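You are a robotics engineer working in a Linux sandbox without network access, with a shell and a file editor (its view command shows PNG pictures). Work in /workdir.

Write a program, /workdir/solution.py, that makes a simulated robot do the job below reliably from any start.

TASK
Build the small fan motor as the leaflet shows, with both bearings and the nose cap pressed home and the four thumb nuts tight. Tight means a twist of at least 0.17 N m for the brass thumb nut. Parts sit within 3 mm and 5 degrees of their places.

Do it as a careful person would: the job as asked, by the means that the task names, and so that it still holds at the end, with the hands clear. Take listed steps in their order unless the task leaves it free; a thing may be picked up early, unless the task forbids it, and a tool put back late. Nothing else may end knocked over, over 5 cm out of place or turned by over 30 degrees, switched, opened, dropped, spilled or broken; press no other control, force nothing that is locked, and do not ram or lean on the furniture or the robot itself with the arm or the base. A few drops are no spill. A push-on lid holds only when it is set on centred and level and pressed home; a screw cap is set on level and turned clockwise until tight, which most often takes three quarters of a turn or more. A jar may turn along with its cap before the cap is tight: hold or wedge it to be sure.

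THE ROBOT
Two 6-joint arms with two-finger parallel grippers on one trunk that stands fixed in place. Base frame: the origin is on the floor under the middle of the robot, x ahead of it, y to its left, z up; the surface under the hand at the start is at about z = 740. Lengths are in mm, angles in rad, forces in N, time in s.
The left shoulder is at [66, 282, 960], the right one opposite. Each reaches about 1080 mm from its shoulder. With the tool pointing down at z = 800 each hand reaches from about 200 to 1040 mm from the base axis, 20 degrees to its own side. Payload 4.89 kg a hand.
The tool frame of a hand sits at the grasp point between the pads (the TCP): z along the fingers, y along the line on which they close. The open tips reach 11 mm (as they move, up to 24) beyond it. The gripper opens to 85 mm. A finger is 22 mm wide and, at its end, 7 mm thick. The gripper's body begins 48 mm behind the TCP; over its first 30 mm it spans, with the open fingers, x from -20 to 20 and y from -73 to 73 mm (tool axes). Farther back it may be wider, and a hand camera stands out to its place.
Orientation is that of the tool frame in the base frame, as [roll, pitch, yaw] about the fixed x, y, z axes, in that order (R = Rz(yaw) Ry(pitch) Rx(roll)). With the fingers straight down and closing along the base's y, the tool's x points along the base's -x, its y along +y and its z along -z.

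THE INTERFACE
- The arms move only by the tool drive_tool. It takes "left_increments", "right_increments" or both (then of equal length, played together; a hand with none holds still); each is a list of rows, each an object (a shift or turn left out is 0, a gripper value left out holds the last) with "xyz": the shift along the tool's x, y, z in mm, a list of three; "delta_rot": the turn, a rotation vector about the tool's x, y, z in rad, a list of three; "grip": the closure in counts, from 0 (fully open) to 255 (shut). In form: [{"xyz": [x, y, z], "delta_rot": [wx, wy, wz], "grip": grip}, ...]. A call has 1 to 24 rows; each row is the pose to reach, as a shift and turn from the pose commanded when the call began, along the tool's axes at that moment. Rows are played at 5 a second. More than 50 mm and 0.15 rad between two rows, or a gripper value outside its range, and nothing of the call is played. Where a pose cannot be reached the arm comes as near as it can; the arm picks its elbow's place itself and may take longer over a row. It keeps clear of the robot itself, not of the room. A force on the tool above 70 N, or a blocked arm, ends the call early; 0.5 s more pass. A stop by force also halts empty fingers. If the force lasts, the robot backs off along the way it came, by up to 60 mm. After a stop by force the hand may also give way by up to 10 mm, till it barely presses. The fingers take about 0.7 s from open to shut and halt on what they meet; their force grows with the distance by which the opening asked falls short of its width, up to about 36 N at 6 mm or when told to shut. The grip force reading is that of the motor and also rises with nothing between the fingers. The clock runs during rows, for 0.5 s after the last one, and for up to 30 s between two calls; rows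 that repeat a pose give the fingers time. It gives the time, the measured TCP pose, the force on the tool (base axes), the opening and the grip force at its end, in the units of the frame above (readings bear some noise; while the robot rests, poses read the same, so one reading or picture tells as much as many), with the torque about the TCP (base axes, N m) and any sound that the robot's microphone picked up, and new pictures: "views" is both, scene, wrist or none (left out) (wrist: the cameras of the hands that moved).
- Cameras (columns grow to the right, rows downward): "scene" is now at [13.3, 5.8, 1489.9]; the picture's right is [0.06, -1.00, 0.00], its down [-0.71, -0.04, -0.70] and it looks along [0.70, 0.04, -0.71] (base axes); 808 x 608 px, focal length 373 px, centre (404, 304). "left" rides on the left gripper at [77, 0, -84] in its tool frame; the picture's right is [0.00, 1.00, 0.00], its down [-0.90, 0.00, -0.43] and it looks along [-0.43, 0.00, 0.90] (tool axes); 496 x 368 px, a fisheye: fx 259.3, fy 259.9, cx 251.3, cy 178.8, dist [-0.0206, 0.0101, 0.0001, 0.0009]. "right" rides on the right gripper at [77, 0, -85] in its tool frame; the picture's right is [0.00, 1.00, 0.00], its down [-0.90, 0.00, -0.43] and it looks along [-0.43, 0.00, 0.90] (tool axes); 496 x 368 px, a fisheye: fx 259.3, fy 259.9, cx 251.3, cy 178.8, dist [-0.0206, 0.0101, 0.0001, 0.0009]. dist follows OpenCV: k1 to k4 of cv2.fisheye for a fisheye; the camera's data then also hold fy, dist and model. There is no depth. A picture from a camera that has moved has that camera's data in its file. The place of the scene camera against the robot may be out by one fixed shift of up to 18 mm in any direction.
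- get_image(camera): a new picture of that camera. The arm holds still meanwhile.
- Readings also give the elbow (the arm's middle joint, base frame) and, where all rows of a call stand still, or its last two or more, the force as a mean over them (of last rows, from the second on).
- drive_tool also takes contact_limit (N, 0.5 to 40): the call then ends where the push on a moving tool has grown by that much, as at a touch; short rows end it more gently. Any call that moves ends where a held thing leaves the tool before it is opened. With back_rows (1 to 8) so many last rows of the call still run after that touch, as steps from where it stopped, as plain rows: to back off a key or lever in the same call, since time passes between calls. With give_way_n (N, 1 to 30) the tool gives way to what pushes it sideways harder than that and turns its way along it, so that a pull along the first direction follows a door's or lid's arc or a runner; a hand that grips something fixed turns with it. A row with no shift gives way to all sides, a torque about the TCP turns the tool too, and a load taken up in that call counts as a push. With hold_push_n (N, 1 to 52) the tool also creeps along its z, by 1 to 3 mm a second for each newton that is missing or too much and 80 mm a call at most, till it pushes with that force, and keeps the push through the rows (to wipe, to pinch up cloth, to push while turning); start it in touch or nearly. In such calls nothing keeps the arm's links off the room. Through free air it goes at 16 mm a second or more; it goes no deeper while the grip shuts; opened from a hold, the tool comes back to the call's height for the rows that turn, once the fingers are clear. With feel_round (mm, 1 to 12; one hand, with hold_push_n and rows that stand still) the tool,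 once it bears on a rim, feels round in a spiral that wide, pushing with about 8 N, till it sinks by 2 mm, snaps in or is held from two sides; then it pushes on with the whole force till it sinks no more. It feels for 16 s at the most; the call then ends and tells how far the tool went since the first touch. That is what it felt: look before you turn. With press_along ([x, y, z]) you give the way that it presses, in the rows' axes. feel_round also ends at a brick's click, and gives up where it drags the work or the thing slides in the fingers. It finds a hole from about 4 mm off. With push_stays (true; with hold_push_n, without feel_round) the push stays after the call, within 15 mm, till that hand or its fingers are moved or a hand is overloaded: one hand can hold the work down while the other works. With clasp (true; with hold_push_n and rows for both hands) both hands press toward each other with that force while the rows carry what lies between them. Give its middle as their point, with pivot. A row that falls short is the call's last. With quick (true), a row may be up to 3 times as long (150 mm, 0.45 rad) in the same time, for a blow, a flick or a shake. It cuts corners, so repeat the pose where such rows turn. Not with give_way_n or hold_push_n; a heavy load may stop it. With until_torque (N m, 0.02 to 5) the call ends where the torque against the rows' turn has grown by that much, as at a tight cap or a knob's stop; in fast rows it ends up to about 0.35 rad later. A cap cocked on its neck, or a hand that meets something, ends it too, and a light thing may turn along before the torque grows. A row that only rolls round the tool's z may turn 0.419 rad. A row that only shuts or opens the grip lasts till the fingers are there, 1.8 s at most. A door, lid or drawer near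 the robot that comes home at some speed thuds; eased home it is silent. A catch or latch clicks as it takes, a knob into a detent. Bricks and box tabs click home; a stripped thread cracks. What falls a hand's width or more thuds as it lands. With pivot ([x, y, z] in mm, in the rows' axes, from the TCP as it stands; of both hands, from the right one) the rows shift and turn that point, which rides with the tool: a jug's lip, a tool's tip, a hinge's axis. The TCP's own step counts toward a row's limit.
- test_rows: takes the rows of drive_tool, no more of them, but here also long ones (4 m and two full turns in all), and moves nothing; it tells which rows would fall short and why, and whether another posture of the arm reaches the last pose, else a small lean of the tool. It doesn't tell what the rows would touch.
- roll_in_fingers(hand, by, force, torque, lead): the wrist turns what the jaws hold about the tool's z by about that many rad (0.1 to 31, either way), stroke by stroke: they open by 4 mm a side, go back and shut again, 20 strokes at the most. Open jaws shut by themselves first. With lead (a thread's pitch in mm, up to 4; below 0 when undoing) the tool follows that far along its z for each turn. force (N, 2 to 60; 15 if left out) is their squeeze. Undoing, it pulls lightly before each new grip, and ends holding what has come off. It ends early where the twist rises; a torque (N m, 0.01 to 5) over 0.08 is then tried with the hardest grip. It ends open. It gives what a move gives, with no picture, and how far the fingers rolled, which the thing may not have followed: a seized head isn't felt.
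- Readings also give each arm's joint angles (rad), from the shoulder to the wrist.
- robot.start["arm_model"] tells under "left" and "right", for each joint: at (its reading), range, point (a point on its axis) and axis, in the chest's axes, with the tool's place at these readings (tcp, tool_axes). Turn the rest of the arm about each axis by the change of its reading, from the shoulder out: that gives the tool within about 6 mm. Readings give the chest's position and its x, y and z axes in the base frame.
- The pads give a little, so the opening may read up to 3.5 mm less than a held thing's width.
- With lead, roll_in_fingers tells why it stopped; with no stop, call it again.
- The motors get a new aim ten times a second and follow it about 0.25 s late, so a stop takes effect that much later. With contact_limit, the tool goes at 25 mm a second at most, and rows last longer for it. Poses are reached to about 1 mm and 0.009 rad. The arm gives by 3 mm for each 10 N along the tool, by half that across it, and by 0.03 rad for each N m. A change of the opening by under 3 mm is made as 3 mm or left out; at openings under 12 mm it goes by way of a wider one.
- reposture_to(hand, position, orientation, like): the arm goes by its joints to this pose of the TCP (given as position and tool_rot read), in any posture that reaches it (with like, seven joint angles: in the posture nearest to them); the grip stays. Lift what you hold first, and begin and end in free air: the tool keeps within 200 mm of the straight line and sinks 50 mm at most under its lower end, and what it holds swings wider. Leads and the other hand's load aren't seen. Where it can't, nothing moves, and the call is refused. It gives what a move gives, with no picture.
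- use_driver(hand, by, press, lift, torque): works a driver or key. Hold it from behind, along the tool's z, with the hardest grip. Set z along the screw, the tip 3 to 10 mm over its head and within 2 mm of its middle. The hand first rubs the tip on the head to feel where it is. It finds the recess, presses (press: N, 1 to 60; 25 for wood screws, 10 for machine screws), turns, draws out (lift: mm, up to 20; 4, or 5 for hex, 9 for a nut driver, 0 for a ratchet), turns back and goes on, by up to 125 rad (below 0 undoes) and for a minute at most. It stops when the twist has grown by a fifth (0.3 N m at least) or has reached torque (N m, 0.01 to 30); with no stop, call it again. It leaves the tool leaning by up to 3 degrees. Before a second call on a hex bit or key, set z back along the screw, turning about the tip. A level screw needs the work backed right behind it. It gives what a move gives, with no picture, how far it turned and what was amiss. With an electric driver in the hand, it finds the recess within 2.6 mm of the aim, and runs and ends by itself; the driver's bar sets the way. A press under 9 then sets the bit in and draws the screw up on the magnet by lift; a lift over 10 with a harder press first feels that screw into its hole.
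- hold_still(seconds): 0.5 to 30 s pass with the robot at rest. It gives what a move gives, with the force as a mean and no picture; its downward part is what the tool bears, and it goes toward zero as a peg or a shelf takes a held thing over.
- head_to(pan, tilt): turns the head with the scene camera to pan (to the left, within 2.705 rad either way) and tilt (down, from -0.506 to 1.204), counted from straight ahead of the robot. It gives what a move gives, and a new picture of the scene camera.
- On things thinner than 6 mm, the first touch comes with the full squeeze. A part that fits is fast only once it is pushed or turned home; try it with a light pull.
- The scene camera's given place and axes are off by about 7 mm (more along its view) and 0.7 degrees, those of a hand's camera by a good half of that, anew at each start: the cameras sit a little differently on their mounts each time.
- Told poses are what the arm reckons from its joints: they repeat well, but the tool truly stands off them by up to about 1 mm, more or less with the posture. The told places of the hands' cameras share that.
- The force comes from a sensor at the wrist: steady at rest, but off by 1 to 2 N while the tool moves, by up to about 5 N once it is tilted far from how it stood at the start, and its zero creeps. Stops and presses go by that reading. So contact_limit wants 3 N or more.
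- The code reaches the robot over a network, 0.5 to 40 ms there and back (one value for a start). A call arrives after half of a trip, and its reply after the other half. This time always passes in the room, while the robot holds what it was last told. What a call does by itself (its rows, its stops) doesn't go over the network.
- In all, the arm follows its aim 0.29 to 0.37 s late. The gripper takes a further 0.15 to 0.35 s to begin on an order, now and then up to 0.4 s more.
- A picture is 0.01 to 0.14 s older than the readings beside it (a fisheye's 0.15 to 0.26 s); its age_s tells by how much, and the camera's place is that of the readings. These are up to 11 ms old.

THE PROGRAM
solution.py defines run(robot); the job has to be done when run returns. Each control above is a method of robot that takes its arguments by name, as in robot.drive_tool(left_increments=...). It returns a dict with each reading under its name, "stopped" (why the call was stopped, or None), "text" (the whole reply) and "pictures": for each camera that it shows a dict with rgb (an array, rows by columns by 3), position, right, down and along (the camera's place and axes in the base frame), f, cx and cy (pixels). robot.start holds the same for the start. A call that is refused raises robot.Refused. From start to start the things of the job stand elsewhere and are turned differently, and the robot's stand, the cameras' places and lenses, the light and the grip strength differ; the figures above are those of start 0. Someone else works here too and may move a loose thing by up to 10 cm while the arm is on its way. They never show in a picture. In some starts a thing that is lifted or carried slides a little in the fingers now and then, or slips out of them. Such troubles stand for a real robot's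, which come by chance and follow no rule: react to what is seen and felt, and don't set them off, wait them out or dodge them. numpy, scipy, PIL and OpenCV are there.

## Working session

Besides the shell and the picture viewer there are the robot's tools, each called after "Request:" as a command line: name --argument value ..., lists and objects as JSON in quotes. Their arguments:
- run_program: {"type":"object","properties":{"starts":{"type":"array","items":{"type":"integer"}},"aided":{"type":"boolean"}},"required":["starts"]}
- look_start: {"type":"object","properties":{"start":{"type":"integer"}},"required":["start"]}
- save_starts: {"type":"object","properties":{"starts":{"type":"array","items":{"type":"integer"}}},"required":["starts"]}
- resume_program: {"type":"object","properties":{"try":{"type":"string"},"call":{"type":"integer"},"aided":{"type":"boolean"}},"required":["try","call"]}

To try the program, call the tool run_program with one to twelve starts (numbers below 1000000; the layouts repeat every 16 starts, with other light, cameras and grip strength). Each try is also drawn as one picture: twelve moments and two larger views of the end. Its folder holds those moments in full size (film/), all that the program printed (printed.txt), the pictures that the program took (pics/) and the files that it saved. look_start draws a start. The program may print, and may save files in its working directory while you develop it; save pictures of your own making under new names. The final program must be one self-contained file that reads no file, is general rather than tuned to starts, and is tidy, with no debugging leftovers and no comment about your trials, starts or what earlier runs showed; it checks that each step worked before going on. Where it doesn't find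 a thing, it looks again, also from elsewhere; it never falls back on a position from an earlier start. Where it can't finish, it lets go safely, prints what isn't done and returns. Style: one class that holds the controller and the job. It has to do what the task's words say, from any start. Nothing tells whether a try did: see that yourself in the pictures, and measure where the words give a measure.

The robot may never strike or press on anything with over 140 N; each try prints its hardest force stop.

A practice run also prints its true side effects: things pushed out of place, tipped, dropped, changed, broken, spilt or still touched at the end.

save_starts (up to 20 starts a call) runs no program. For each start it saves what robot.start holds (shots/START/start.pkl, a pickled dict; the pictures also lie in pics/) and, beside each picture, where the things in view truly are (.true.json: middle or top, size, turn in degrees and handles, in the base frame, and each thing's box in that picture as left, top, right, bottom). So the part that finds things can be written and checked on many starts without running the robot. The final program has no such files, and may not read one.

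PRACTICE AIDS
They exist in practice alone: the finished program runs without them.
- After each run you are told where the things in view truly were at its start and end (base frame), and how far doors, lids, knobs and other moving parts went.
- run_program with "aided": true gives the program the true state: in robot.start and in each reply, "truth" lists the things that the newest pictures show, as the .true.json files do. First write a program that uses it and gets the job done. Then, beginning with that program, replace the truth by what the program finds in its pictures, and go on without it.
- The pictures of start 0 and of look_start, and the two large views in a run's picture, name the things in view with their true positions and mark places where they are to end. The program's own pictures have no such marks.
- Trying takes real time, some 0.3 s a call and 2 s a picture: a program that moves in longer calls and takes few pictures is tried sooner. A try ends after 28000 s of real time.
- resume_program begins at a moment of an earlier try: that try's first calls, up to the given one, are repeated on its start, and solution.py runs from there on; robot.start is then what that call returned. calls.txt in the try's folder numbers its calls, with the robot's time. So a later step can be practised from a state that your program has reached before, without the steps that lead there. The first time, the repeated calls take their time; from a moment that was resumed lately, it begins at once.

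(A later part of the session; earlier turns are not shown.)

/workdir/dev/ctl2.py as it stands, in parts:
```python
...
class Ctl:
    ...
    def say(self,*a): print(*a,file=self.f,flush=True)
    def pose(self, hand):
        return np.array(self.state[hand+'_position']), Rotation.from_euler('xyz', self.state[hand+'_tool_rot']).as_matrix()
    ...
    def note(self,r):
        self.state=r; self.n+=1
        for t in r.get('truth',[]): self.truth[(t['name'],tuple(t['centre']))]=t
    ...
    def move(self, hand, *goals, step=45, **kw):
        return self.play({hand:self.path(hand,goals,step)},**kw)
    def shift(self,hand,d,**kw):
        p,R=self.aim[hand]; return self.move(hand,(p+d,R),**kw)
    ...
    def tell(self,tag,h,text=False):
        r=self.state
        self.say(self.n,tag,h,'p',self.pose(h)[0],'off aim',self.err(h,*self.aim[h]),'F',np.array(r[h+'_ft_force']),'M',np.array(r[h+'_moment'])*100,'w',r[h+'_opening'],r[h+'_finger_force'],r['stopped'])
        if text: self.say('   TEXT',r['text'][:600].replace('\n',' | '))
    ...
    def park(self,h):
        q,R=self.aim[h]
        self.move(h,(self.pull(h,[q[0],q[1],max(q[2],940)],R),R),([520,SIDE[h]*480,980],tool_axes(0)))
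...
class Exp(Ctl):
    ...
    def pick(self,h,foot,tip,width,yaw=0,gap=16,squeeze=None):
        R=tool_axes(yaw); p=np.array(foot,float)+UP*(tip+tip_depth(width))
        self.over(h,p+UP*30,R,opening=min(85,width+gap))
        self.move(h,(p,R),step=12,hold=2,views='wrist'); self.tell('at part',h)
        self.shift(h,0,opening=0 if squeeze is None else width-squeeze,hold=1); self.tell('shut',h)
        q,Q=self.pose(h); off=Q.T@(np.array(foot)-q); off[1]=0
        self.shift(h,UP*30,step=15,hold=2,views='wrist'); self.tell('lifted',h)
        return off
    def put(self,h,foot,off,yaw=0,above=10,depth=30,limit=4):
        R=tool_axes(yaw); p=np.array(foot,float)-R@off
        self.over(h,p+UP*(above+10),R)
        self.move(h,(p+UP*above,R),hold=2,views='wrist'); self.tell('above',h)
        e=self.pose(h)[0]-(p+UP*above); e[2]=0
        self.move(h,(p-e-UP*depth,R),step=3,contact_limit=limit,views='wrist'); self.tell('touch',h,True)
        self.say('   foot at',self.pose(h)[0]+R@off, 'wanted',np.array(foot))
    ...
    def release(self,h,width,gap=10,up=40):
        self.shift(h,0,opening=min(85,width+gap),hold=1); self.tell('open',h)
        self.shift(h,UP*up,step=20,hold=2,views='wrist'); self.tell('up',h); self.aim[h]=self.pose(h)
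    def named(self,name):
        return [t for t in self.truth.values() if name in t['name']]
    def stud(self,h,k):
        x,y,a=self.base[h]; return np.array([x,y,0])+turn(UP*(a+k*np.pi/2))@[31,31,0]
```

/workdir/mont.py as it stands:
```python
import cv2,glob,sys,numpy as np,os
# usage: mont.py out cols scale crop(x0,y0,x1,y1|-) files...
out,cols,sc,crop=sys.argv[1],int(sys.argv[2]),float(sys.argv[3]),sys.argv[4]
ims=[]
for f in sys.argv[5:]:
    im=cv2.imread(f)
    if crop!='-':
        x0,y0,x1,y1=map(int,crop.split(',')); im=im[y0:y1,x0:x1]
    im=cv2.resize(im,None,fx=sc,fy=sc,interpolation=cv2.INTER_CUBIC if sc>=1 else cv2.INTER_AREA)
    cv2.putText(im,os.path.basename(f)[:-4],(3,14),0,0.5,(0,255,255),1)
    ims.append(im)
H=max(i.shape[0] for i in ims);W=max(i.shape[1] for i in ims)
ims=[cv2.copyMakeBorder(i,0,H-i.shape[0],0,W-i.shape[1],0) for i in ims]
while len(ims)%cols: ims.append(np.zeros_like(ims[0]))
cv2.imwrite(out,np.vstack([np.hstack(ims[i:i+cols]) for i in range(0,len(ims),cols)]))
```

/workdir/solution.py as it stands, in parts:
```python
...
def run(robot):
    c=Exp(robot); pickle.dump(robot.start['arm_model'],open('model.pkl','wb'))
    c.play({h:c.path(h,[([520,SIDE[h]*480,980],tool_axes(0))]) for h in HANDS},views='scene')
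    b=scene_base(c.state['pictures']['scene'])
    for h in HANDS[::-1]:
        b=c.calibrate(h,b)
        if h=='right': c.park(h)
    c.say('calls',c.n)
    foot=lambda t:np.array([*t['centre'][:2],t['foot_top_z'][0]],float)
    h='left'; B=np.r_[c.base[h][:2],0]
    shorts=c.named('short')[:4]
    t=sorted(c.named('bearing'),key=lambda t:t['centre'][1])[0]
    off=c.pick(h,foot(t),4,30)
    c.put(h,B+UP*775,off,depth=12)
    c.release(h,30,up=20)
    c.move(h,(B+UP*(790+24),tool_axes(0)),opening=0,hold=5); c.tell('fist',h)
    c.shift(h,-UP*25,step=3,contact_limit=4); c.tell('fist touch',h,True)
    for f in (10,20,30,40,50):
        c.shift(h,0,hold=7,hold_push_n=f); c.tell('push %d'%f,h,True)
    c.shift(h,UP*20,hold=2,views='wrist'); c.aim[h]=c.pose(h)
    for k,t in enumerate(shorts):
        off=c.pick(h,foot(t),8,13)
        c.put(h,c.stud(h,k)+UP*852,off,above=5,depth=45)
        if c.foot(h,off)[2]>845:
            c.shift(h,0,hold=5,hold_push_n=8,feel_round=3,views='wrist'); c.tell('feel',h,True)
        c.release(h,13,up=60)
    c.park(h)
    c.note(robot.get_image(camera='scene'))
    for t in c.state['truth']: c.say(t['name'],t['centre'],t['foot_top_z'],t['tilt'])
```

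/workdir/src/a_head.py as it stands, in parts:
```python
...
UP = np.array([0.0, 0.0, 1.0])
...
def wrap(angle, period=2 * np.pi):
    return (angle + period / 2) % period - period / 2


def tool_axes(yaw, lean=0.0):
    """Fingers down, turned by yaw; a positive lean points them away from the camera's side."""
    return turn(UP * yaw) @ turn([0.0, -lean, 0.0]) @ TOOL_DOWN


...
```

```bash
cd /workdir && cut -c1-330 runs/006_start1/log.txt | head -70; ls runs/006_start1/pics | grep png | tr '\n' ' '
```

```text
cal right [658.84, -19.67, -0.0, 2.18, -0.97, -3.71, -2.19, 1.28, -0.37] 0.8264276495128778
cal left [659.45, -20.08, -0.0, -3.55, 0.12, 2.18, 0.2, -0.58, -1.02] 0.9384633253931346
calls 14
17 at part left p [778.8 217.6 779. ] off aim [-0.2  0.6 -0.2  5.6 -0.  -1.6] F [-0.3  0.2 -0.1] M [-4. -5.  0.] w 46.5 0.0 None
18 shut left p [778.8 217.6 779.2] off aim [-0.2  0.6  0.   5.6 -0.  -1.6] F [-0.4  0.1  0.3] M [-2. -4. -1.] w 28.8 33.0 None
19 lifted left p [778.7 217.6 809.1] off aim [-0.3  0.6 -0.1  5.6 -0.  -1.6] F [ 0.1 -0.2 -0.8] M [ 0.  0. -2.] w 28.8 32.9 None
22 above left p [659.4 -19.8 811.4] off aim [ 0.1  0.3 -0.8  5.6 -0.  -1.6] F [ 0.  -0.3 -0.2] M [5. 0. 1.] w 28.8 32.4 None
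23 touch left p [659.7 -20.2 799.3] off aim [0. 0. 0. 0. 0. 0.] F [-0.3 -0.1  0.5] M [ 0. -9.  1.] w 28.8 32.1 stopped in row 7 (left hand): the force on the tool changed by as much as was asked; the commanded pose now lies on the row's line, as far along as the tool got
   TEXT time_s: 63.7 | left_position: [659.7, -20.2, 799.3] | left_tool_rot: [3.136, 0.0, 3.14] | left_ft_force: [-0.3, -0.1, 0.5] | left_moment: [0.0, -0.09, 0.01] | left_opening: 28.8 | left_finger_force: 32.1 | left_joint angles: [0.454, 0.799, 0.0, 1.351, 2.149, 1.576, 0.452] | left_elbow: [331.0, 280.1, 1256.0] | right_posi
   foot at [659.9 -20.2 772.1] wanted [659.5 -20.1 775. ]
24 open left p [659.7 -20.2 799.3] off aim [ 0.  0.  0.  0. -0.  2.] F [-0.2  0.   0.3] M [-2. -4.  0.] w 40.0 0.0 None
25 up left p [659.3 -20.  819.9] off aim [-0.4  0.2  0.6  0.  -0.  -0. ] F [-0.3 -0.4  0. ] M [ 5. -4. -4.] w 40.0 0.0 None
26 fist left p [659.6 -19.8 813.4] off aim [ 0.1  0.3 -0.6 -3.6  0.  -1.6] F [ 0.3 -0.4  0. ] M [5. 3. 1.] w 0.0 25.9 None
27 fist touch left p [659.6 -19.9 802.7] off aim [0. 0. 0. 0. 0. 0.] F [-0.2  0.   0.6] M [-1. -5.  1.] w 0.0 25.4 stopped in row 6 (left hand): the force on the tool changed by as much as was asked; the commanded pose now lies on the row's line, as far along as the tool got
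   TEXT time_s: 69.8 | left_position: [659.6, -19.9, 802.7] | left_tool_rot: [-3.138, 0.0, 3.14] | left_ft_force: [-0.2, 0.0, 0.6] | left_moment: [-0.01, -0.05, 0.01] | left_opening: 0.0 | left_finger_force: 25.4 | left_joint angles: [0.45, 0.792, 0.0, 1.356, 2.149, 1.569, 0.45] | left_elbow: [329.0, 281.9, 1259.2] | right_posit
28 push 10 left p [660.1 -20.2 802.6] off aim [0. 0. 0. 0. 0. 0.] F [-1.7  1.2 10.1] M [8. 8. 0.] w 0.0 23.2 None
   TEXT time_s: 72.0 | left_position: [660.1, -20.2, 802.6] | left_tool_rot: [-3.138, 0.002, 3.14] | left_ft_force: [-1.7, 1.2, 10.1] | left_mean force: [-1.94, 1.13, 9.39] | left_moment: [0.08, 0.08, 0.0] | left_opening: 0.0 | left_finger_force: 23.2 | left_joint angles: [0.45, 0.794, 0.0, 1.354, 2.15, 1.569, 0.45] | left_elbow
29 push 20 left p [660.1 -20.2 802.4] off aim [0. 0. 0. 0. 0. 0.] F [-5.2  3.  20. ] M [13. 13.  1.] w 0.0 23.1 None
   TEXT time_s: 74.2 | left_position: [660.1, -20.2, 802.4] | left_tool_rot: [-3.138, 0.002, 3.14] | left_ft_force: [-5.2, 3.0, 20.0] | left_mean force: [-4.85, 2.94, 19.03] | left_moment: [0.13, 0.13, 0.01] | left_opening: 0.0 | left_finger_force: 23.1 | left_joint angles: [0.45, 0.794, 0.0, 1.354, 2.15, 1.569, 0.45] | left_elb
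30 push 30 left p [660.  -20.  801.7] off aim [0. 0. 0. 0. 0. 0.] F [-7.9  4.8 30.3] M [17. 23.  0.] w 0.0 23.1 None
   TEXT time_s: 76.4 | left_position: [660.0, -20.0, 801.7] | left_tool_rot: [-3.14, 0.002, 3.141] | left_ft_force: [-7.9, 4.8, 30.3] | left_mean force: [-7.77, 4.59, 28.53] | left_moment: [0.17, 0.23, 0.0] | left_opening: 0.0 | left_finger_force: 23.1 | left_joint angles: [0.45, 0.796, 0.0, 1.354, 2.152, 1.569, 0.45] | left_elb
31 push 40 left p [660.  -20.  801.7] off aim [0. 0. 0. 0. 0. 0.] F [-10.8   6.4  40.3] M [20. 28.  6.] w 0.0 23.1 None
   TEXT time_s: 78.6 | left_position: [660.0, -20.0, 801.7] | left_tool_rot: [-3.14, 0.002, 3.141] | left_ft_force: [-10.8, 6.4, 40.3] | left_mean force: [-10.41, 6.23, 39.08] | left_moment: [0.2, 0.28, 0.06] | left_opening: 0.0 | left_finger_force: 23.1 | left_joint angles: [0.45, 0.796, 0.0, 1.353, 2.152, 1.569, 0.452] | left_
32 push 50 left p [660.  -20.  801.6] off aim [0. 0. 0. 0. 0. 0.] F [-12.9   7.7  48.3] M [24. 33.  4.] w 0.0 23.0 None
   TEXT time_s: 80.8 | left_position: [660.0, -20.0, 801.6] | left_tool_rot: [-3.14, 0.002, 3.141] | left_ft_force: [-12.9, 7.7, 48.3] | left_mean force: [-12.76, 7.7, 48.68] | left_moment: [0.24, 0.33, 0.04] | left_opening: 0.0 | left_finger_force: 23.0 | left_joint angles: [0.45, 0.798, 0.0, 1.353, 2.152, 1.569, 0.45] | left_e
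36 at part left p [556.4 247.1 784.2] off aim [ 0.4  0.1  0.2 -3.6 -0.   0.4] F [ 0.   0.4 -0.1] M [-5.  0.  0.] w 28.8 0.1 None
37 shut left p [556.3 247.  784.2] off aim [0.3 0.  0.2 4.6 0.  0.6] F [-0.3  0.3 -0.6] M [-3. -4.  0.] w 12.9 33.3 None
38 lifted left p [556.3 247.4 814.1] off aim [0.3 0.4 0.1 4.6 0.  0.6] F [-0.2  0.1 -0.2] M [ 0. -3. -1.] w 12.9 32.8 None
41 above left p [691.6  11.3 888.3] off aim [ 0.8  0.4 -0.9  5.6  0.   0.6] F [-0.1 -0.6 -0.4] M [ 8. -3.  1.] w 12.9 32.9 None
42 touch left p [691.5  11.1 838.4] off aim [ 1.5  0.7 -0.8  5.6  0.   0.6] F [ 0.  -0.2  0. ] M [0. 0. 0.] w 12.9 32.5 None
   TEXT time_s: 101.8 | left_position: [691.5, 11.1, 838.4] | left_tool_rot: [3.136, 0.0, -3.141] | left_ft_force: [0.0, -0.2, 0.0] | left_moment: [0.0, 0.0, 0.0] | left_opening: 12.9 | left_finger_force: 32.5 | left_joint angles: [0.398, 0.768, 0.0, 1.293, 2.061, 1.576, 0.396] | left_elbow: [330.0, 298.9, 1266.2] | right_positi
   foot at [691.2  11.1 806.2] wanted [690.5  10.9 852. ]
43 open left p [690.6  11.1 838.4] off aim [ 0.6  0.7 -0.8  5.6  0.   0.6] F [-0.1  0.2 -0.1] M [-2. -4. -1.] w 22.8 0.0 None
44 up left p [690.7  10.9 898.7] off aim [ 0.7  0.5 -0.5  5.6  0.   0.6] F [-0.3  0.1 -0.8] M [-2. -4. -1.] w 22.8 0.1 None
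47 at part left p [731.8 342.1 783.9] off aim [-0.2  0.1 -0.1 -6.6  2.   6.6] F [-0.3  0.  -0.3] M [ 2. -4.  1.] w 28.8 0.0 None
48 shut left p [731.8 342.1 783.9] off aim [-0.2  0.1 -0.1 -6.6  2.   6.6] F [-0.4  0.   0. ] M [ 0. -6.  1.] w 12.9 32.5 None
49 lifted left p [732.1 342.1 814. ] off aim [ 0.1  0.1  0.  -6.6  2.   6.6] F [-0.2 -0.1 -0.6] M [ 0. -3. -2.] w 12.9 32.7 None
52 above left p [628.1  11.3 888.4] off aim [-0.2  0.3 -0.5  1.6  2.  -1.6] F [ 0.  -0.2  0.2] M [ 1. -2.  0.] w 12.9 32.7 None
53 touch left p [628.7  10.8 838.6] off aim [ 0.3  0.1 -0.3  1.6  2.  -1.6] F [-0.3 -0.3 -0.1] M [ 4. -4. -2.] w 12.9 32.9 None
   TEXT time_s: 123.0 | left_position: [628.7, 10.8, 838.6] | left_tool_rot: [3.14, -0.002, 3.14] | left_ft_force: [-0.3, -0.3, -0.1] | left_moment: [0.04, -0.04, -0.02] | left_opening: 12.9 | left_finger_force: 32.9 | left_joint angles: [0.431, 0.66, 0.0, 1.492, 2.149, 1.571, 0.429] | left_elbow: [294.1, 305.0, 1295.8] | right_
   foot at [629.   10.8 806.7] wanted [628.5  11.  852. ]
54 open left p [628.7  10.9 838.6] off aim [ 0.3  0.2 -0.3  1.6  2.  -1.6] F [-0.1 -0.3  0.2] M [ 4. -2. -2.] w 22.8 0.1 None
55 up left p [628.5  10.8 898.8] off aim [ 0.1  0.1 -0.1  1.6  2.  -1.6] F [-0.1 -0.2 -0.3] M [ 2. -3. -1.] w 22.8 0.1 None
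58 at part left p [536.  314.8 783.2] off aim [ 1.  -0.2 -0.8 -0.6  0.  -1.6] F [-0.3  0.5 -0.3] M [-9. -5.  0.] w 28.8 0.0 None
59 shut left p [536.  314.8 783.2] off aim [ 1.  -0.2 -0.8 -0.6  0.  -1.6] F [-0.3  0.4 -0.3] M [-7. -6.  0.] w 12.9 32.5 None
60 lifted left p [535.4 314.8 813.8] off aim [ 0.4 -0.2 -0.2 -0.6 -2.  -1.6] F [-0.1 -0.3 -0.3] M [ 4. -2. -2.] w 12.9 33.0 None
63 above left p [629.1 -50.8 887.9] off aim [-0.3  0.2 -0.3 -0.6 -2.  -1.6] F [-0.2  0.1 -0.3] M [-1. -4.  0.] w 12.9 32.7 None
64 touch left p [629.7 -51.1 838.3] off aim [ 0.   0.1  0.1 -0.6 -2.  -1.6] F [-0.3 -0.1 -0.7] M [ 0. -5.  0.] w 12.9 32.9 None
   TEXT time_s: 144.3 | left_position: [629.7, -51.1, 838.3] | left_tool_rot: [-3.141, 0.002, 3.14] | left_ft_force: [-0.3, -0.1, -0.7] | left_moment: [0.0, -0.05, 0.0] | left_opening: 12.9 | left_finger_force: 32.9 | left_joint angles: [0.51, 0.738, 0.0, 1.351, 2.089, 1.571, 0.508] | left_elbow: [306.0, 274.1, 1273.9] | right_p
   foot at [628.7 -51.1 807.1] wanted [628.4 -51.  852. ]
65 open left p [629.6 -51.1 838.3] off aim [-0.1  0.1  0.1 -0.6 -2.  -1.6] F [-0.2 -0.1 -0.2] M [ 0. -4.  0.] w 22.8 0.1 None
66 up left p [629.5 -51.  897.9] off aim [-0.2  0.2 -0.3 -0.6 -2.  -1.6] F [ 0.  -0.5 -0.3] M [ 7.  0. -1.] w 22.8 0.1 None
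69 at part left p [755.  312.1 784.5] off aim [ 0.   0.1  0.5 -0.4 -2.  -1.6] F [-0.8 -0.1 -0.3] M [  1. -12.   0.] w 28.8 0.0 None
70 shut left p [755.  312.1 784.6] off aim [ 0.   0.1  0.6 -0.4 -2.  -1.6] F [-0.8 -0.3  0.1] M [  4. -12.   0.] w 12.9 32.9 None
71 lifted left p [754.9 311.9 814. ] off aim [-0.1 -0.1  0.  -0.4 -2.  -1.6] F [-0.3  0.2 -0.9] M [-4. -5. -1.] w 12.9 33.0 None
74 above left p [690.1 -51.5 889.9] off aim [-0.4 -0.4  0.3 -0.4 -2.  -1.6] F [-0.2  0.2 -0.3] M [-3. -6.  0.] w 12.9 32.3 None
75 touch left p [690.9 -50.5 839.2] off aim [ 0.1  0.3 -0.4 -0.4 -2.  -1.6] F [ 0.1 -0.6 -0.6] M [-4. -7.  1.] w 12.9 32.5 None
   TEXT time_s: 166.0 | left_position: [690.9, -50.5, 839.2] | left_tool_rot: [3.142, 0.002, 3.14] | left_ft_force: [0.1, -0.6, -0.6] | left_moment: [-0.04, -0.07, 0.01] | left_opening: 12.9 | left_finger_force: 32.5 | left_joint angles: [0.469, 0.845, 0.0, 1.15, 1.997, 1.571, 0.468] | left_elbow: [340.1, 270.0, 1241.9] | right_
   foot at [690.8 -50.5 806.6] wanted [690.4 -51.1 852. ]
76 open left p [690.9 -50.5 839.3] off aim [ 0.1  0.3 -0.3 -0.4 -2.  -1.6] F [-0.5  0.2 -0.3] M [-4. -8.  1.] w 22.8 0.0 None
77 up left p [690.8 -50.7 899.9] off aim [-0.   0.1  0.3 -0.4 -2.  -1.6] F [-0.4 -0.2 -0.5] M [ 2. -6. -1.] w 22.8 0.1 None
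short spacer [691.0, 11.0, 775.0] [764.0, 786.0] 0
long spacer [625.0, -292.0, 766.0] [752.0, 780.0] 0
short spacer [629.0, 11.0, 775.0] [764.0, 786.0] 0
long spacer [766.0, -44.0, 766.0] [752.0, 780.0] 0
short spacer [629.0, -51.0, 775.0] [764.0, 786.0] 0
long spacer [590.0, -422.0, 754.0] [740.0, 768.0] 0
short spacer [692.0, -50.0, 775.0] [764.0, 786.0] 0
long spacer [646.0, -398.0, 766.0] [752.0, 780.0] 0
wound stator [540.0, 156.0, 770.0] [752.0, 789.0] 0
000_left.png 000_right.png 000_scene.png 001_scene.png 002_right.png 003_right.png 005_right.png 006_right.png 008_right.png 009_right.png 012_left.png 014_left.png 015_left.png 017_left.png 018_left.png 020_left.png 024_left.png 026_left.png 031_left.png 032_left.png 034_left.png 045_left.png 049_left.png 051_left.png 056_left.png 057_left.png 060_left.png 064_left.png 066_left.png 070_left.png 071_left.png 074_left.png 078_left.png 080_left.png 084_left.png 085_left.png 088_left.png 091_left.png 094_left.png 097_left.png 098_left.png 101_left.png 103_scene.png 
```

```bash
cd /workdir && tail -8 runs/006_start1/log.txt; P=runs/006_start1/pics; python3 mont.py m0.png 3 2.2 120,60,380,300 $P/018_left.png $P/024_left.png $P/026_left.png $P/031_left.png $P/045_left.png $P/101_left.png; cat $P/031_left.json | head -c 600; cat runs/006_start1/calls.txt | sed -n 20,36p | cut -c1-200
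```

```text
wound stator [540.0, 156.0, 770.0] [752.0, 789.0] 0
cage rotor [703.0, 145.0, 815.0] [752.0, 879.0] 0
motor front plate [522.0, -238.0, 761.0] [752.0, 770.0] 0
shaft collar [672.0, 306.0, 759.0] [752.0, 766.0] 0
blue fan [720.0, -189.0, 763.0] [752.0, 774.0] 0
sealed bearing [660.0, -20.0, 774.0] [769.0, 778.0] 0
sealed bearing [648.0, 438.0, 744.0] [740.0, 749.0] 0
brass thumb nut [721.0, -292.0, 764.0] [752.0, 776.0] 0
{"position": [582.6, -20.5, 896.4], "right": [0.0018, 1.0, 0.0059], "down": [0.9028, -0.0042, 0.4299], "along": [0.43, 0.0045, -0.9028], "f": 259.3, "cx": 251.3, "cy": 178.8, "fy": 259.9, "dist": [-0.0206, 0.0101, 0.0001, 0.0009], "model": "fisheye", "age_s": 0.229}20 58.2 s drive_tool
21 60.6 s drive_tool
22 61.8 s drive_tool
23 63.7 s drive_tool
24 65.1 s drive_tool
25 66.3 s drive_tool
26 68.1 s drive_tool
27 69.8 s drive_tool
28 72.0 s drive_tool
29 74.2 s drive_tool
30 76.4 s drive_tool
31 78.6 s drive_tool
32 80.8 s drive_tool
33 82.0 s drive_tool
34 84.8 s drive_tool
35 86.3 s drive_tool
36 88.0 s drive_tool
```

View /workdir/m0.png

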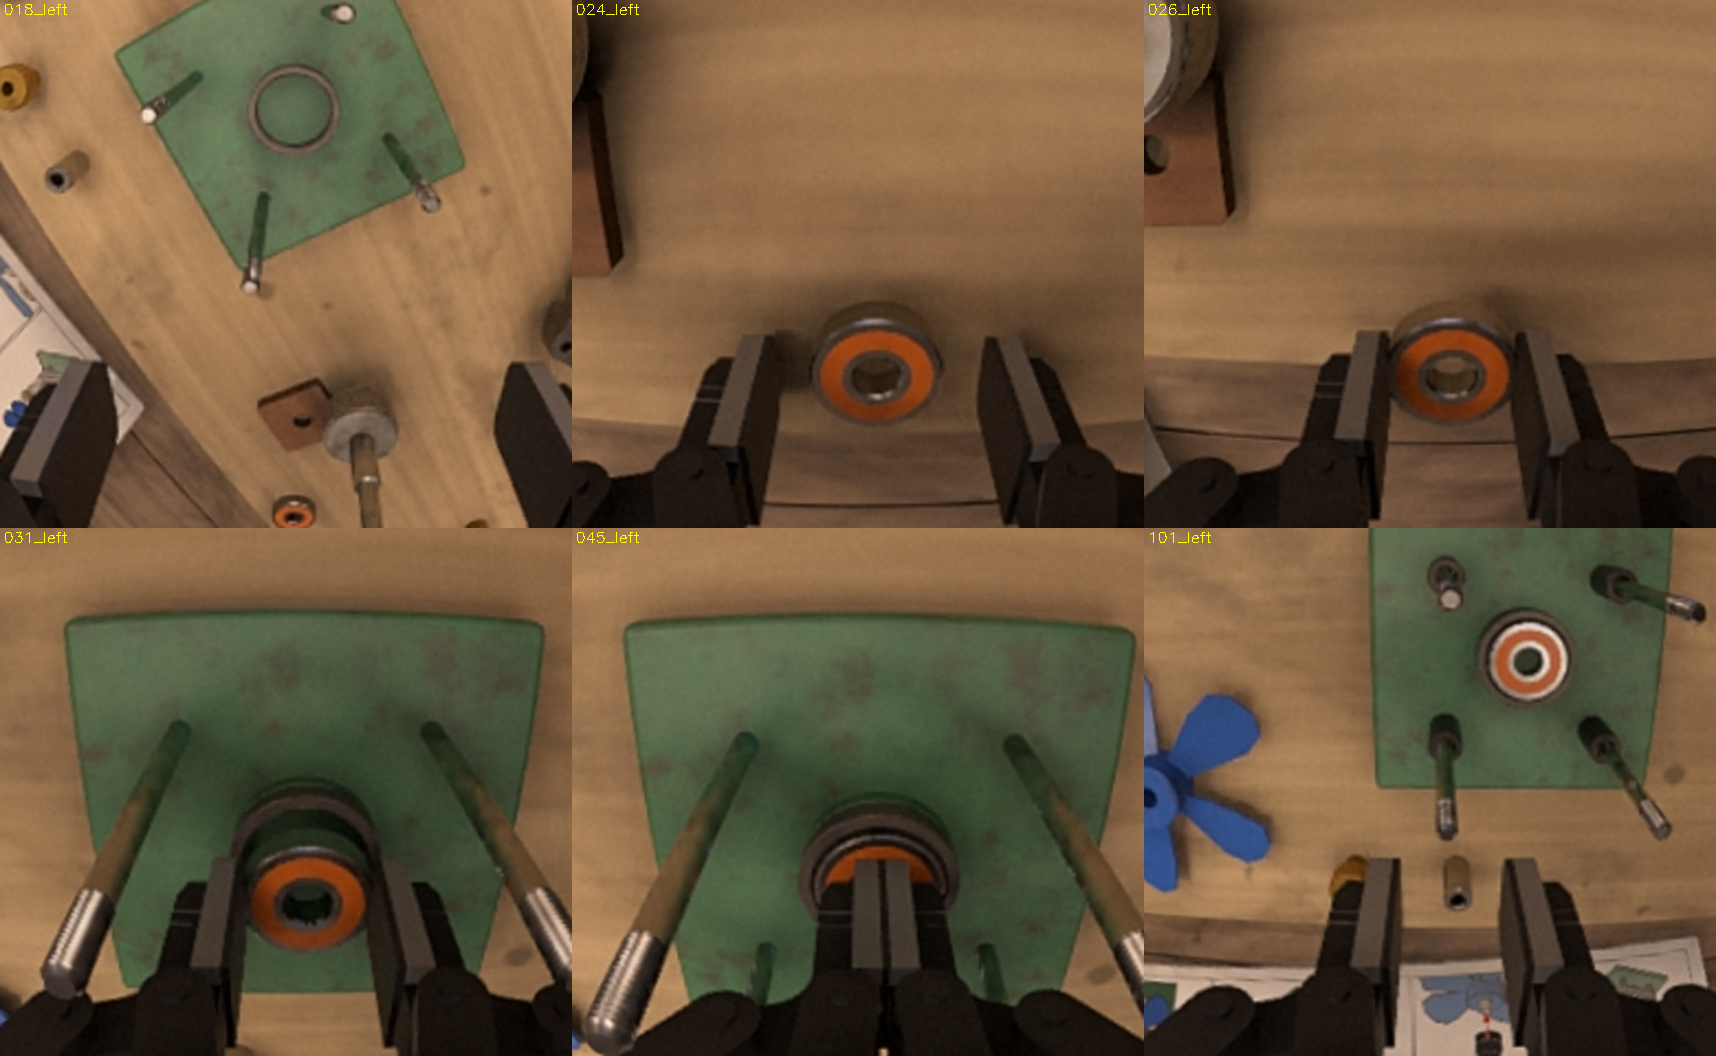

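```bash
cd /workdir && ls runs/006_start1 runs/006_start1/film; python3 -c "
import cv2
im=cv2.imread('runs/006_start1/film.png'); print(im.shape)
"; python3 mont.py m1.png 5 0.6 - $(ls runs/002_start3/pics/*.png | grep -v 000_)
```

```text
runs/006_start1:
calls.txt
film
film.png
log.txt
model.pkl
pics
printed.txt
solution.py

runs/006_start1/film:
00_0s.png
01_12s.png
02_30s.png
03_42s.png
04_61s.png
05_72s.png
06_91s.png
07_102s.png
08_123s.png
09_138s.png
10_166s.png
11_172s.png
(1000, 1280, 3)
```

View /workdir/runs/006_start1/film.png

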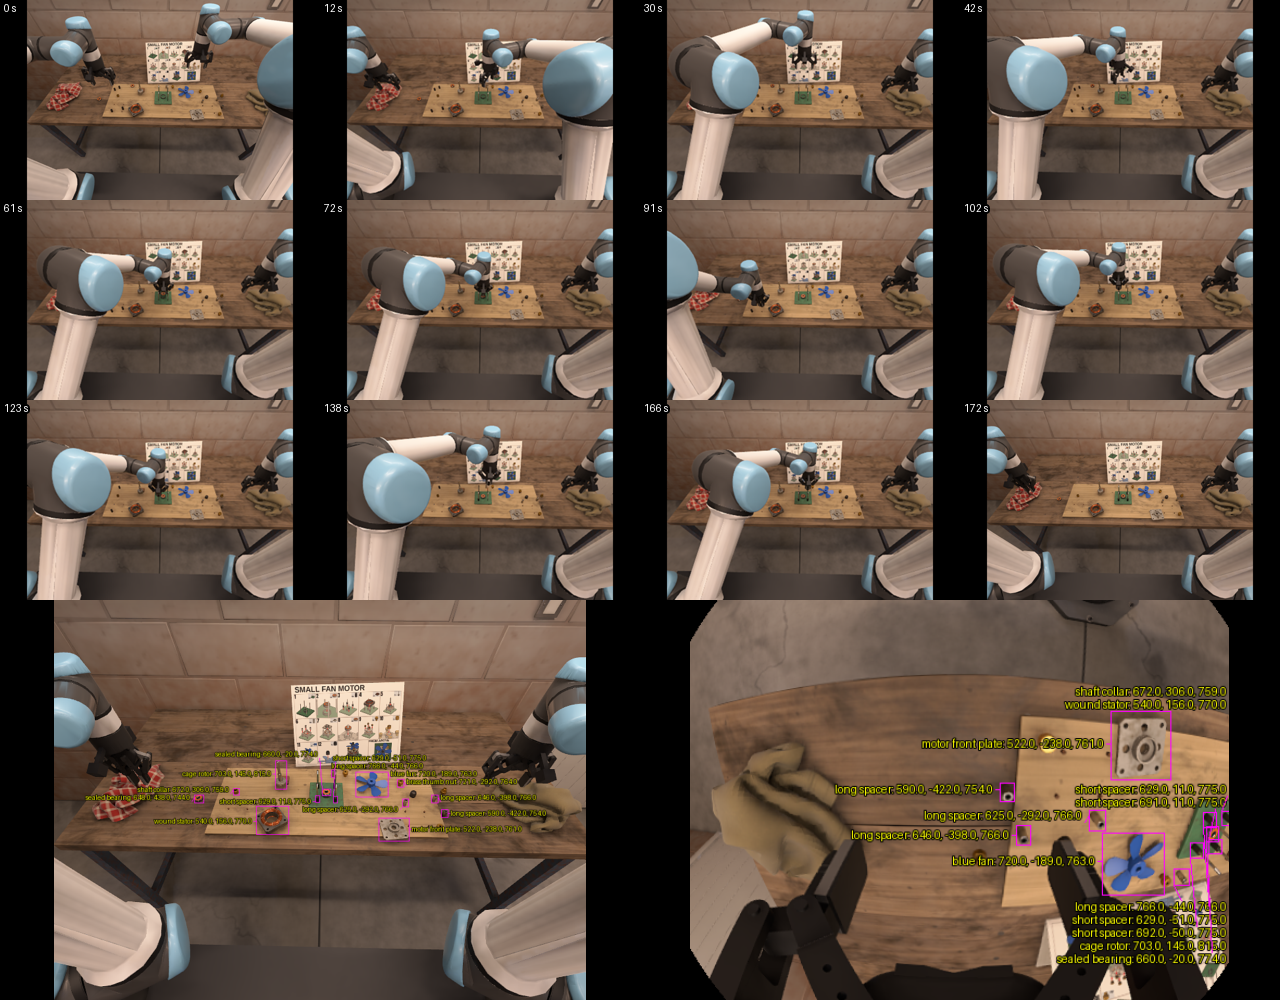

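View /workdir/m1.png

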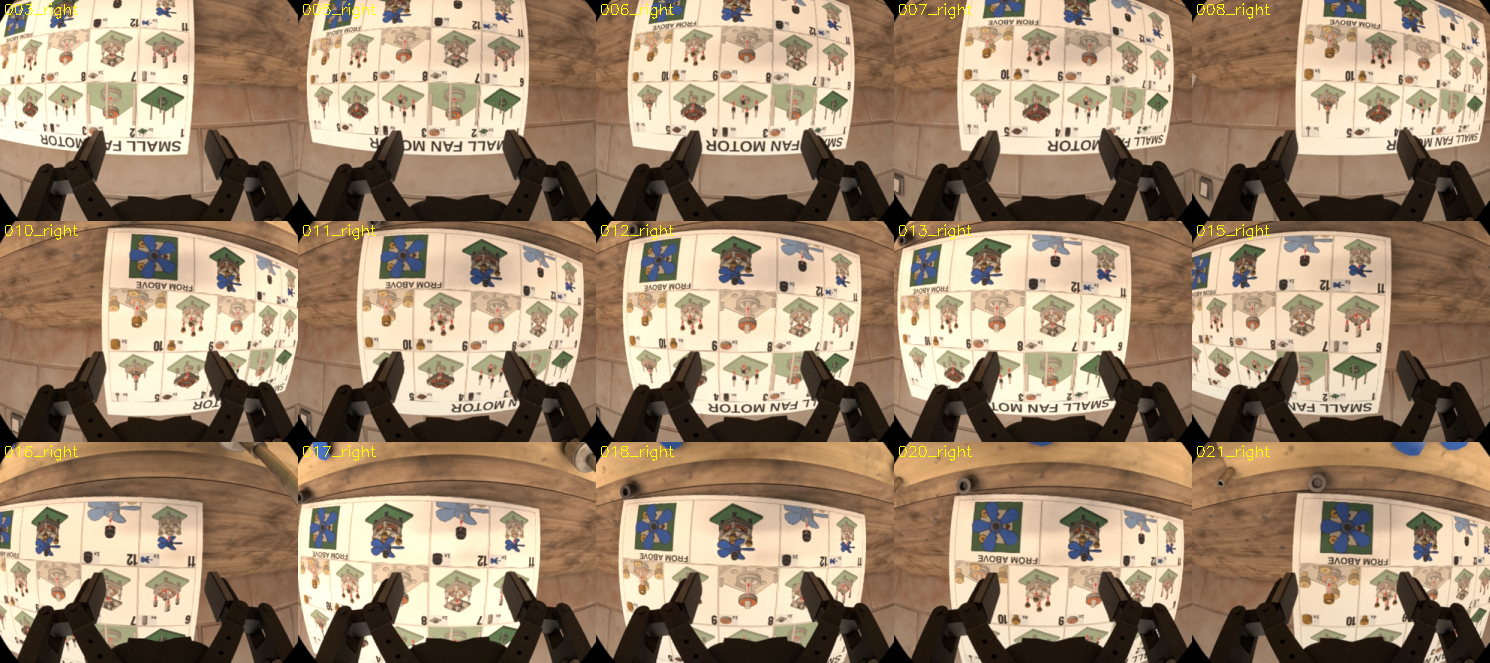

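```bash
cd /workdir && cat > dev/z.py <<'E'
import cv2,numpy as np
def crop(f,x,y,h,sz=440,g=1.0):
    im=cv2.imread(f'runs/002_start3/pics/{f}.png'); im=cv2.copyMakeBorder(im,100,100,100,100,0)
    return cv2.rotate(np.clip(cv2.resize(im[y+100-h:y+100+h,x+100-h:x+100+h],(sz,sz),interpolation=cv2.INTER_LANCZOS4)*g,0,255).astype(np.uint8),cv2.ROTATE_180)
A=[crop('005_right',268,180,48),crop('006_right',242,178,42),crop('008_right',228,172,42),crop('013_right',250,150,48),
crop('011_right',225,155,48),crop('010_right',228,150,48),crop('016_right',262,130,52),crop('018_right',250,142,52)]
cv2.imwrite('m0.png',np.vstack([np.hstack(A[:4]),np.hstack(A[4:])]))
E
python3 dev/z.py
```

```text
(no output)
```

View /workdir/m0.png

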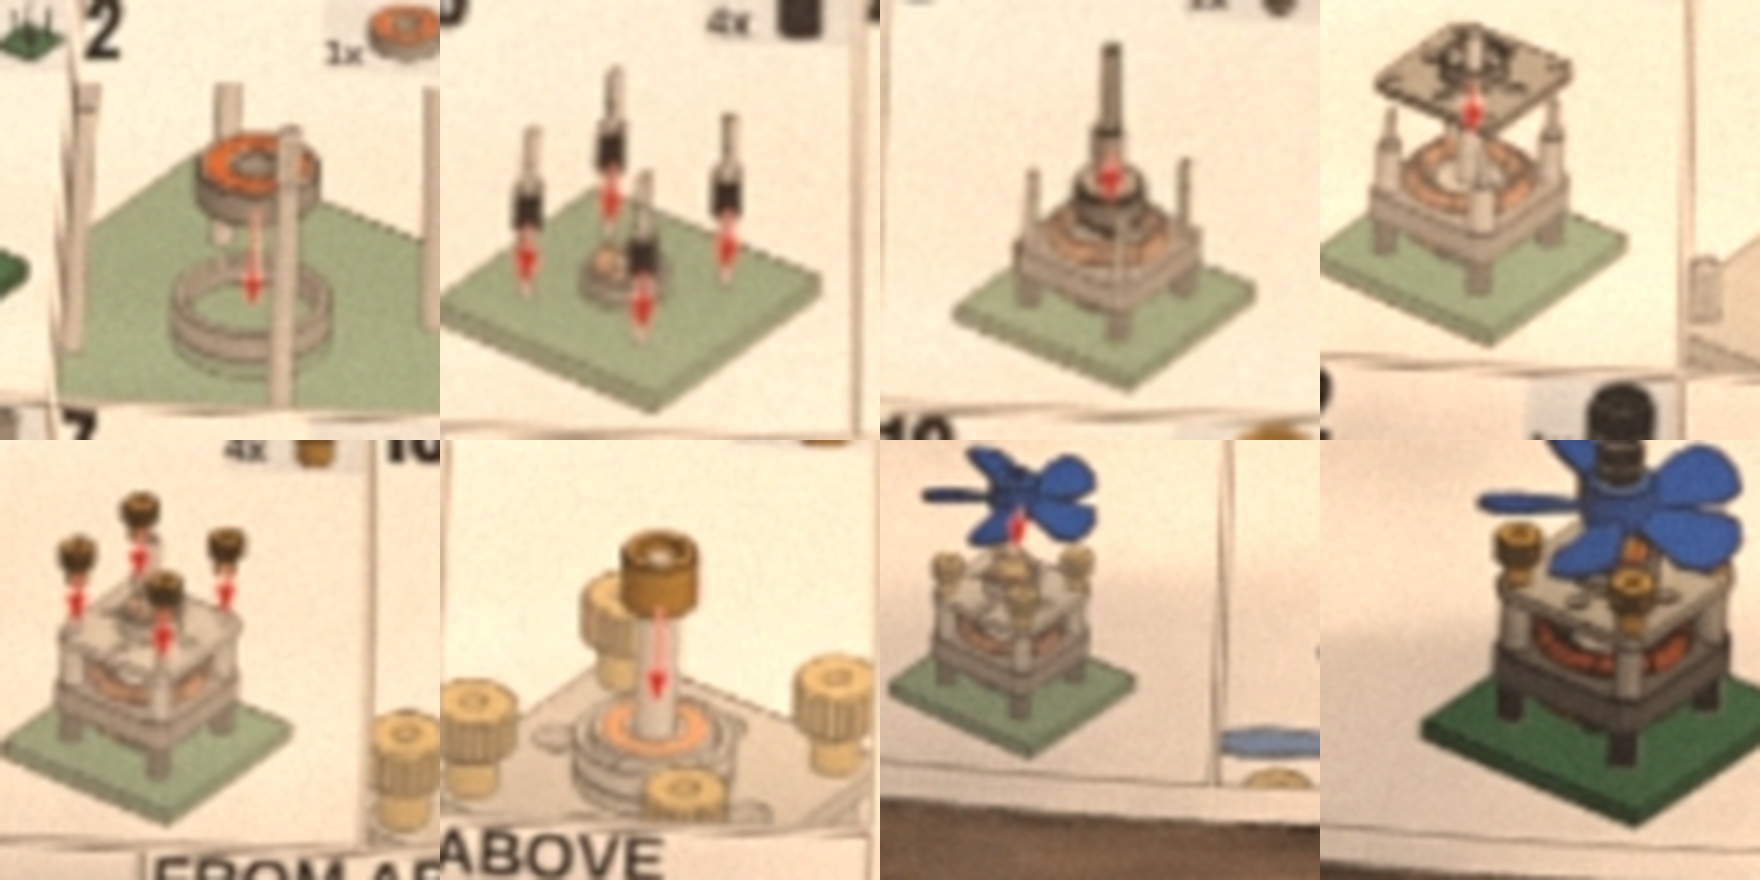

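```bash
cd /workdir && cp runs/006_start1/model.pkl dev/model1.pkl
cat > dev/e6.py <<'E'
def run(robot):
    import base64
    c=Exp(robot,MODEL)
    c.mount={'right':np.array([2.18, -0.97, -3.71, -2.19, 1.28, -0.37]),'left':np.array([-3.55, 0.12, 2.18, 0.2, -0.58, -1.02])}
    c.base={'right':np.array([659.3,-19.8,0]),'left':np.array([659.7,-20.0,0])}
    c.note(robot.get_image(camera='scene'))
    foot=lambda t:np.array([*t['centre'][:2],t['foot_top_z'][0]],float)
    h='left'; B=np.r_[c.base[h][:2],0]
    longs=c.named('long')[:4]; plate=c.named('plate')[0]; nut=c.named('nut')[0]; rotor=c.named('rotor')[0]; brg=sorted(c.named('bearing'),key=lambda t:t['centre'][1])[-1]
    t=c.named('stator')[0]
    off=c.pick(h,foot(t),10,80,yaw=wrap(np.radians(t['yaw']),np.pi/2))
    c.put(h,B+UP*850,off,above=8,depth=75)
    c.release(h,80,up=60)
    c.SAFE=990
    off=c.pick(h,foot(rotor),127-32,10,gap=20)
    c.SAFE=1000
    c.put(h,B+UP*825,off,above=5,depth=65)
    c.shift(h,0,hold=5,hold_push_n=8,views='wrist'); c.tell('push',h); c.say(c.foot(h,off))
    c.release(h,10,gap=20,up=50)
    c.SAFE=950
    c.park(h)
    h='right'; B=np.r_[c.base[h][:2],0]
    for k,t in enumerate(longs):
        off=c.pick(h,foot(t),12,13)
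        c.put(h,c.stud(h,k)+UP*854,off,above=5,depth=50)
        if c.foot(h,off)[2]>845:
            c.shift(h,0,hold=5,hold_push_n=8,feel_round=3,views='wrist'); c.tell('feel',h,True)
        c.release(h,13,up=60)
    off=c.pick(h,foot(plate),1,80,yaw=wrap(np.radians(plate['yaw']),np.pi/2))
    c.put(h,B+UP*900,off,above=5,depth=70)
    c.release(h,80,up=60)
    c.park(h)
    h='left'; B=np.r_[c.base[h][:2],0]
    off=c.pick(h,foot(brg),3,30)
    c.put(h,B+UP*897,off,above=5,depth=55)
    if c.foot(h,off)[2]>880:
        c.shift(h,0,hold=5,hold_push_n=8,feel_round=3,views='wrist'); c.tell('feel',h,True)
    c.release(h,30,up=10)
    c.shift(h,0,opening=14,hold=3); c.tell('narrow',h)
    c.shift(h,-UP*25,step=3,contact_limit=4); c.tell('fist touch',h)
    for f in (10,20,30,40):
        c.shift(h,0,hold=7,hold_push_n=f); c.tell('push %d'%f,h)
    c.shift(h,UP*10,hold=2,views='wrist'); c.aim[h]=c.pose(h)
    c.park(h)
    c.note(robot.get_image(camera='scene'))
    for t in c.state['truth']: c.say(t['name'],t['centre'],t['foot_top_z'],t['tilt'])
    h='right'; V=[]
    for x,y in((600,-380),(600,-220),(740,-100),(740,-250),(740,-400)):
        c.move(h,([x,y,945],tool_axes(0)),hold=2,views='wrist'); V.append(c.state['pictures'][h])
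    pickle.dump(V,open('views.pkl','wb'))
E
python3 - <<'E'
import pickle
m=pickle.load(open('/workdir/dev/model1.pkl','rb'))
import numpy as np
def L(x):
    if isinstance(x,dict): return {k:L(v) for k,v in x.items()}
    return np.array(x).tolist()
open('/workdir/dev/model1.py','w').write('MODEL='+repr(L(m))+'\n')
E
cat src/a_head.py src/b_cam.py dev/model1.py dev/ctl2.py dev/e6.py > solution.py; tail -3 runs/006_start1/calls.txt
```

```text
77 169.0 s drive_tool
78 172.4 s drive_tool
79 172.4 s get_image
```

Request:
resume_program --try "006_start1" --call 79 --aided true

```text
start 1: the program ran to its end; ended at 399 s after 108 calls; force stops 0; side effects: none; picture: runs/007_start1/film.png
truly, at the start (base frame, mm): short spacer middle [556.0, 247.0, 763.0], turned -90.0 degrees; long spacer middle [625.0, -292.0, 766.0], turned 116.0 degrees; short spacer middle [732.0, 342.0, 763.0], turned 47.0 degrees; long spacer middle [766.0, -44.0, 766.0], turned 142.0 degrees; short spacer middle [535.0, 315.0, 763.0], turned -90.0 degrees; long spacer middle [590.0, -422.0, 754.0], turned 96.0 degrees; short spacer middle [755.0, 312.0, 763.0], turned 34.0 degrees; long spacer middle [646.0, -398.0, 766.0], turned 70.0 degrees; wound stator middle [540.0, 156.0, 770.0], turned -144.0 degrees; cage rotor middle [703.0, 145.0, 815.0], turned 149.0 degrees; motor front plate middle [522.0, -238.0, 761.0], turned 7.0 degrees; shaft collar middle [672.0, 306.0, 759.0], turned 57.0 degrees; blue fan middle [720.0, -188.0, 763.0], turned -90.0 degrees; sealed bearing middle [779.0, 217.0, 756.0], turned -106.0 degrees; sealed bearing middle [648.0, 438.0, 744.0], turned -58.0 degrees; brass thumb nut middle [721.0, -292.0, 764.0], turned -19.0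 degrees
truly, at the end (base frame, mm): short spacer middle [629.0, 11.0, 775.0], turned 51.0 degrees; long spacer middle [629.0, 12.0, 800.0], turned 154.0 degrees; short spacer middle [629.0, -51.0, 775.0], turned -90.0 degrees; long spacer middle [629.0, -51.0, 800.0], turned 108.0 degrees; short spacer middle [692.0, -51.0, 775.0], turned 4.0 degrees; long spacer middle [692.0, -51.0, 800.0], turned 60.0 degrees; wound stator middle [546.0, 127.0, 770.0], turned -144.0 degrees; cage rotor middle [661.0, -20.0, 833.0], turned 149.0 degrees; motor front plate middle [660.0, -20.0, 823.0], turned 0.0 degrees; shaft collar middle [672.0, 306.0, 759.0], turned 57.0 degrees; blue fan middle [721.0, -189.0, 763.0], turned -90.0 degrees; sealed bearing middle [660.0, -20.0, 774.0], turned -105.0 degrees; sealed bearing middle [660.0, -20.0, 844.0], turned -57.0 degrees; brass thumb nut middle [721.0, -292.0, 764.0], turned -19.0 degrees; brass thumb nut middle [698.0, -451.0, 752.0], turned -45.0 degrees; brass thumb nut middle [766.0, -92.0, 764.0], turned 55.0 degrees
```

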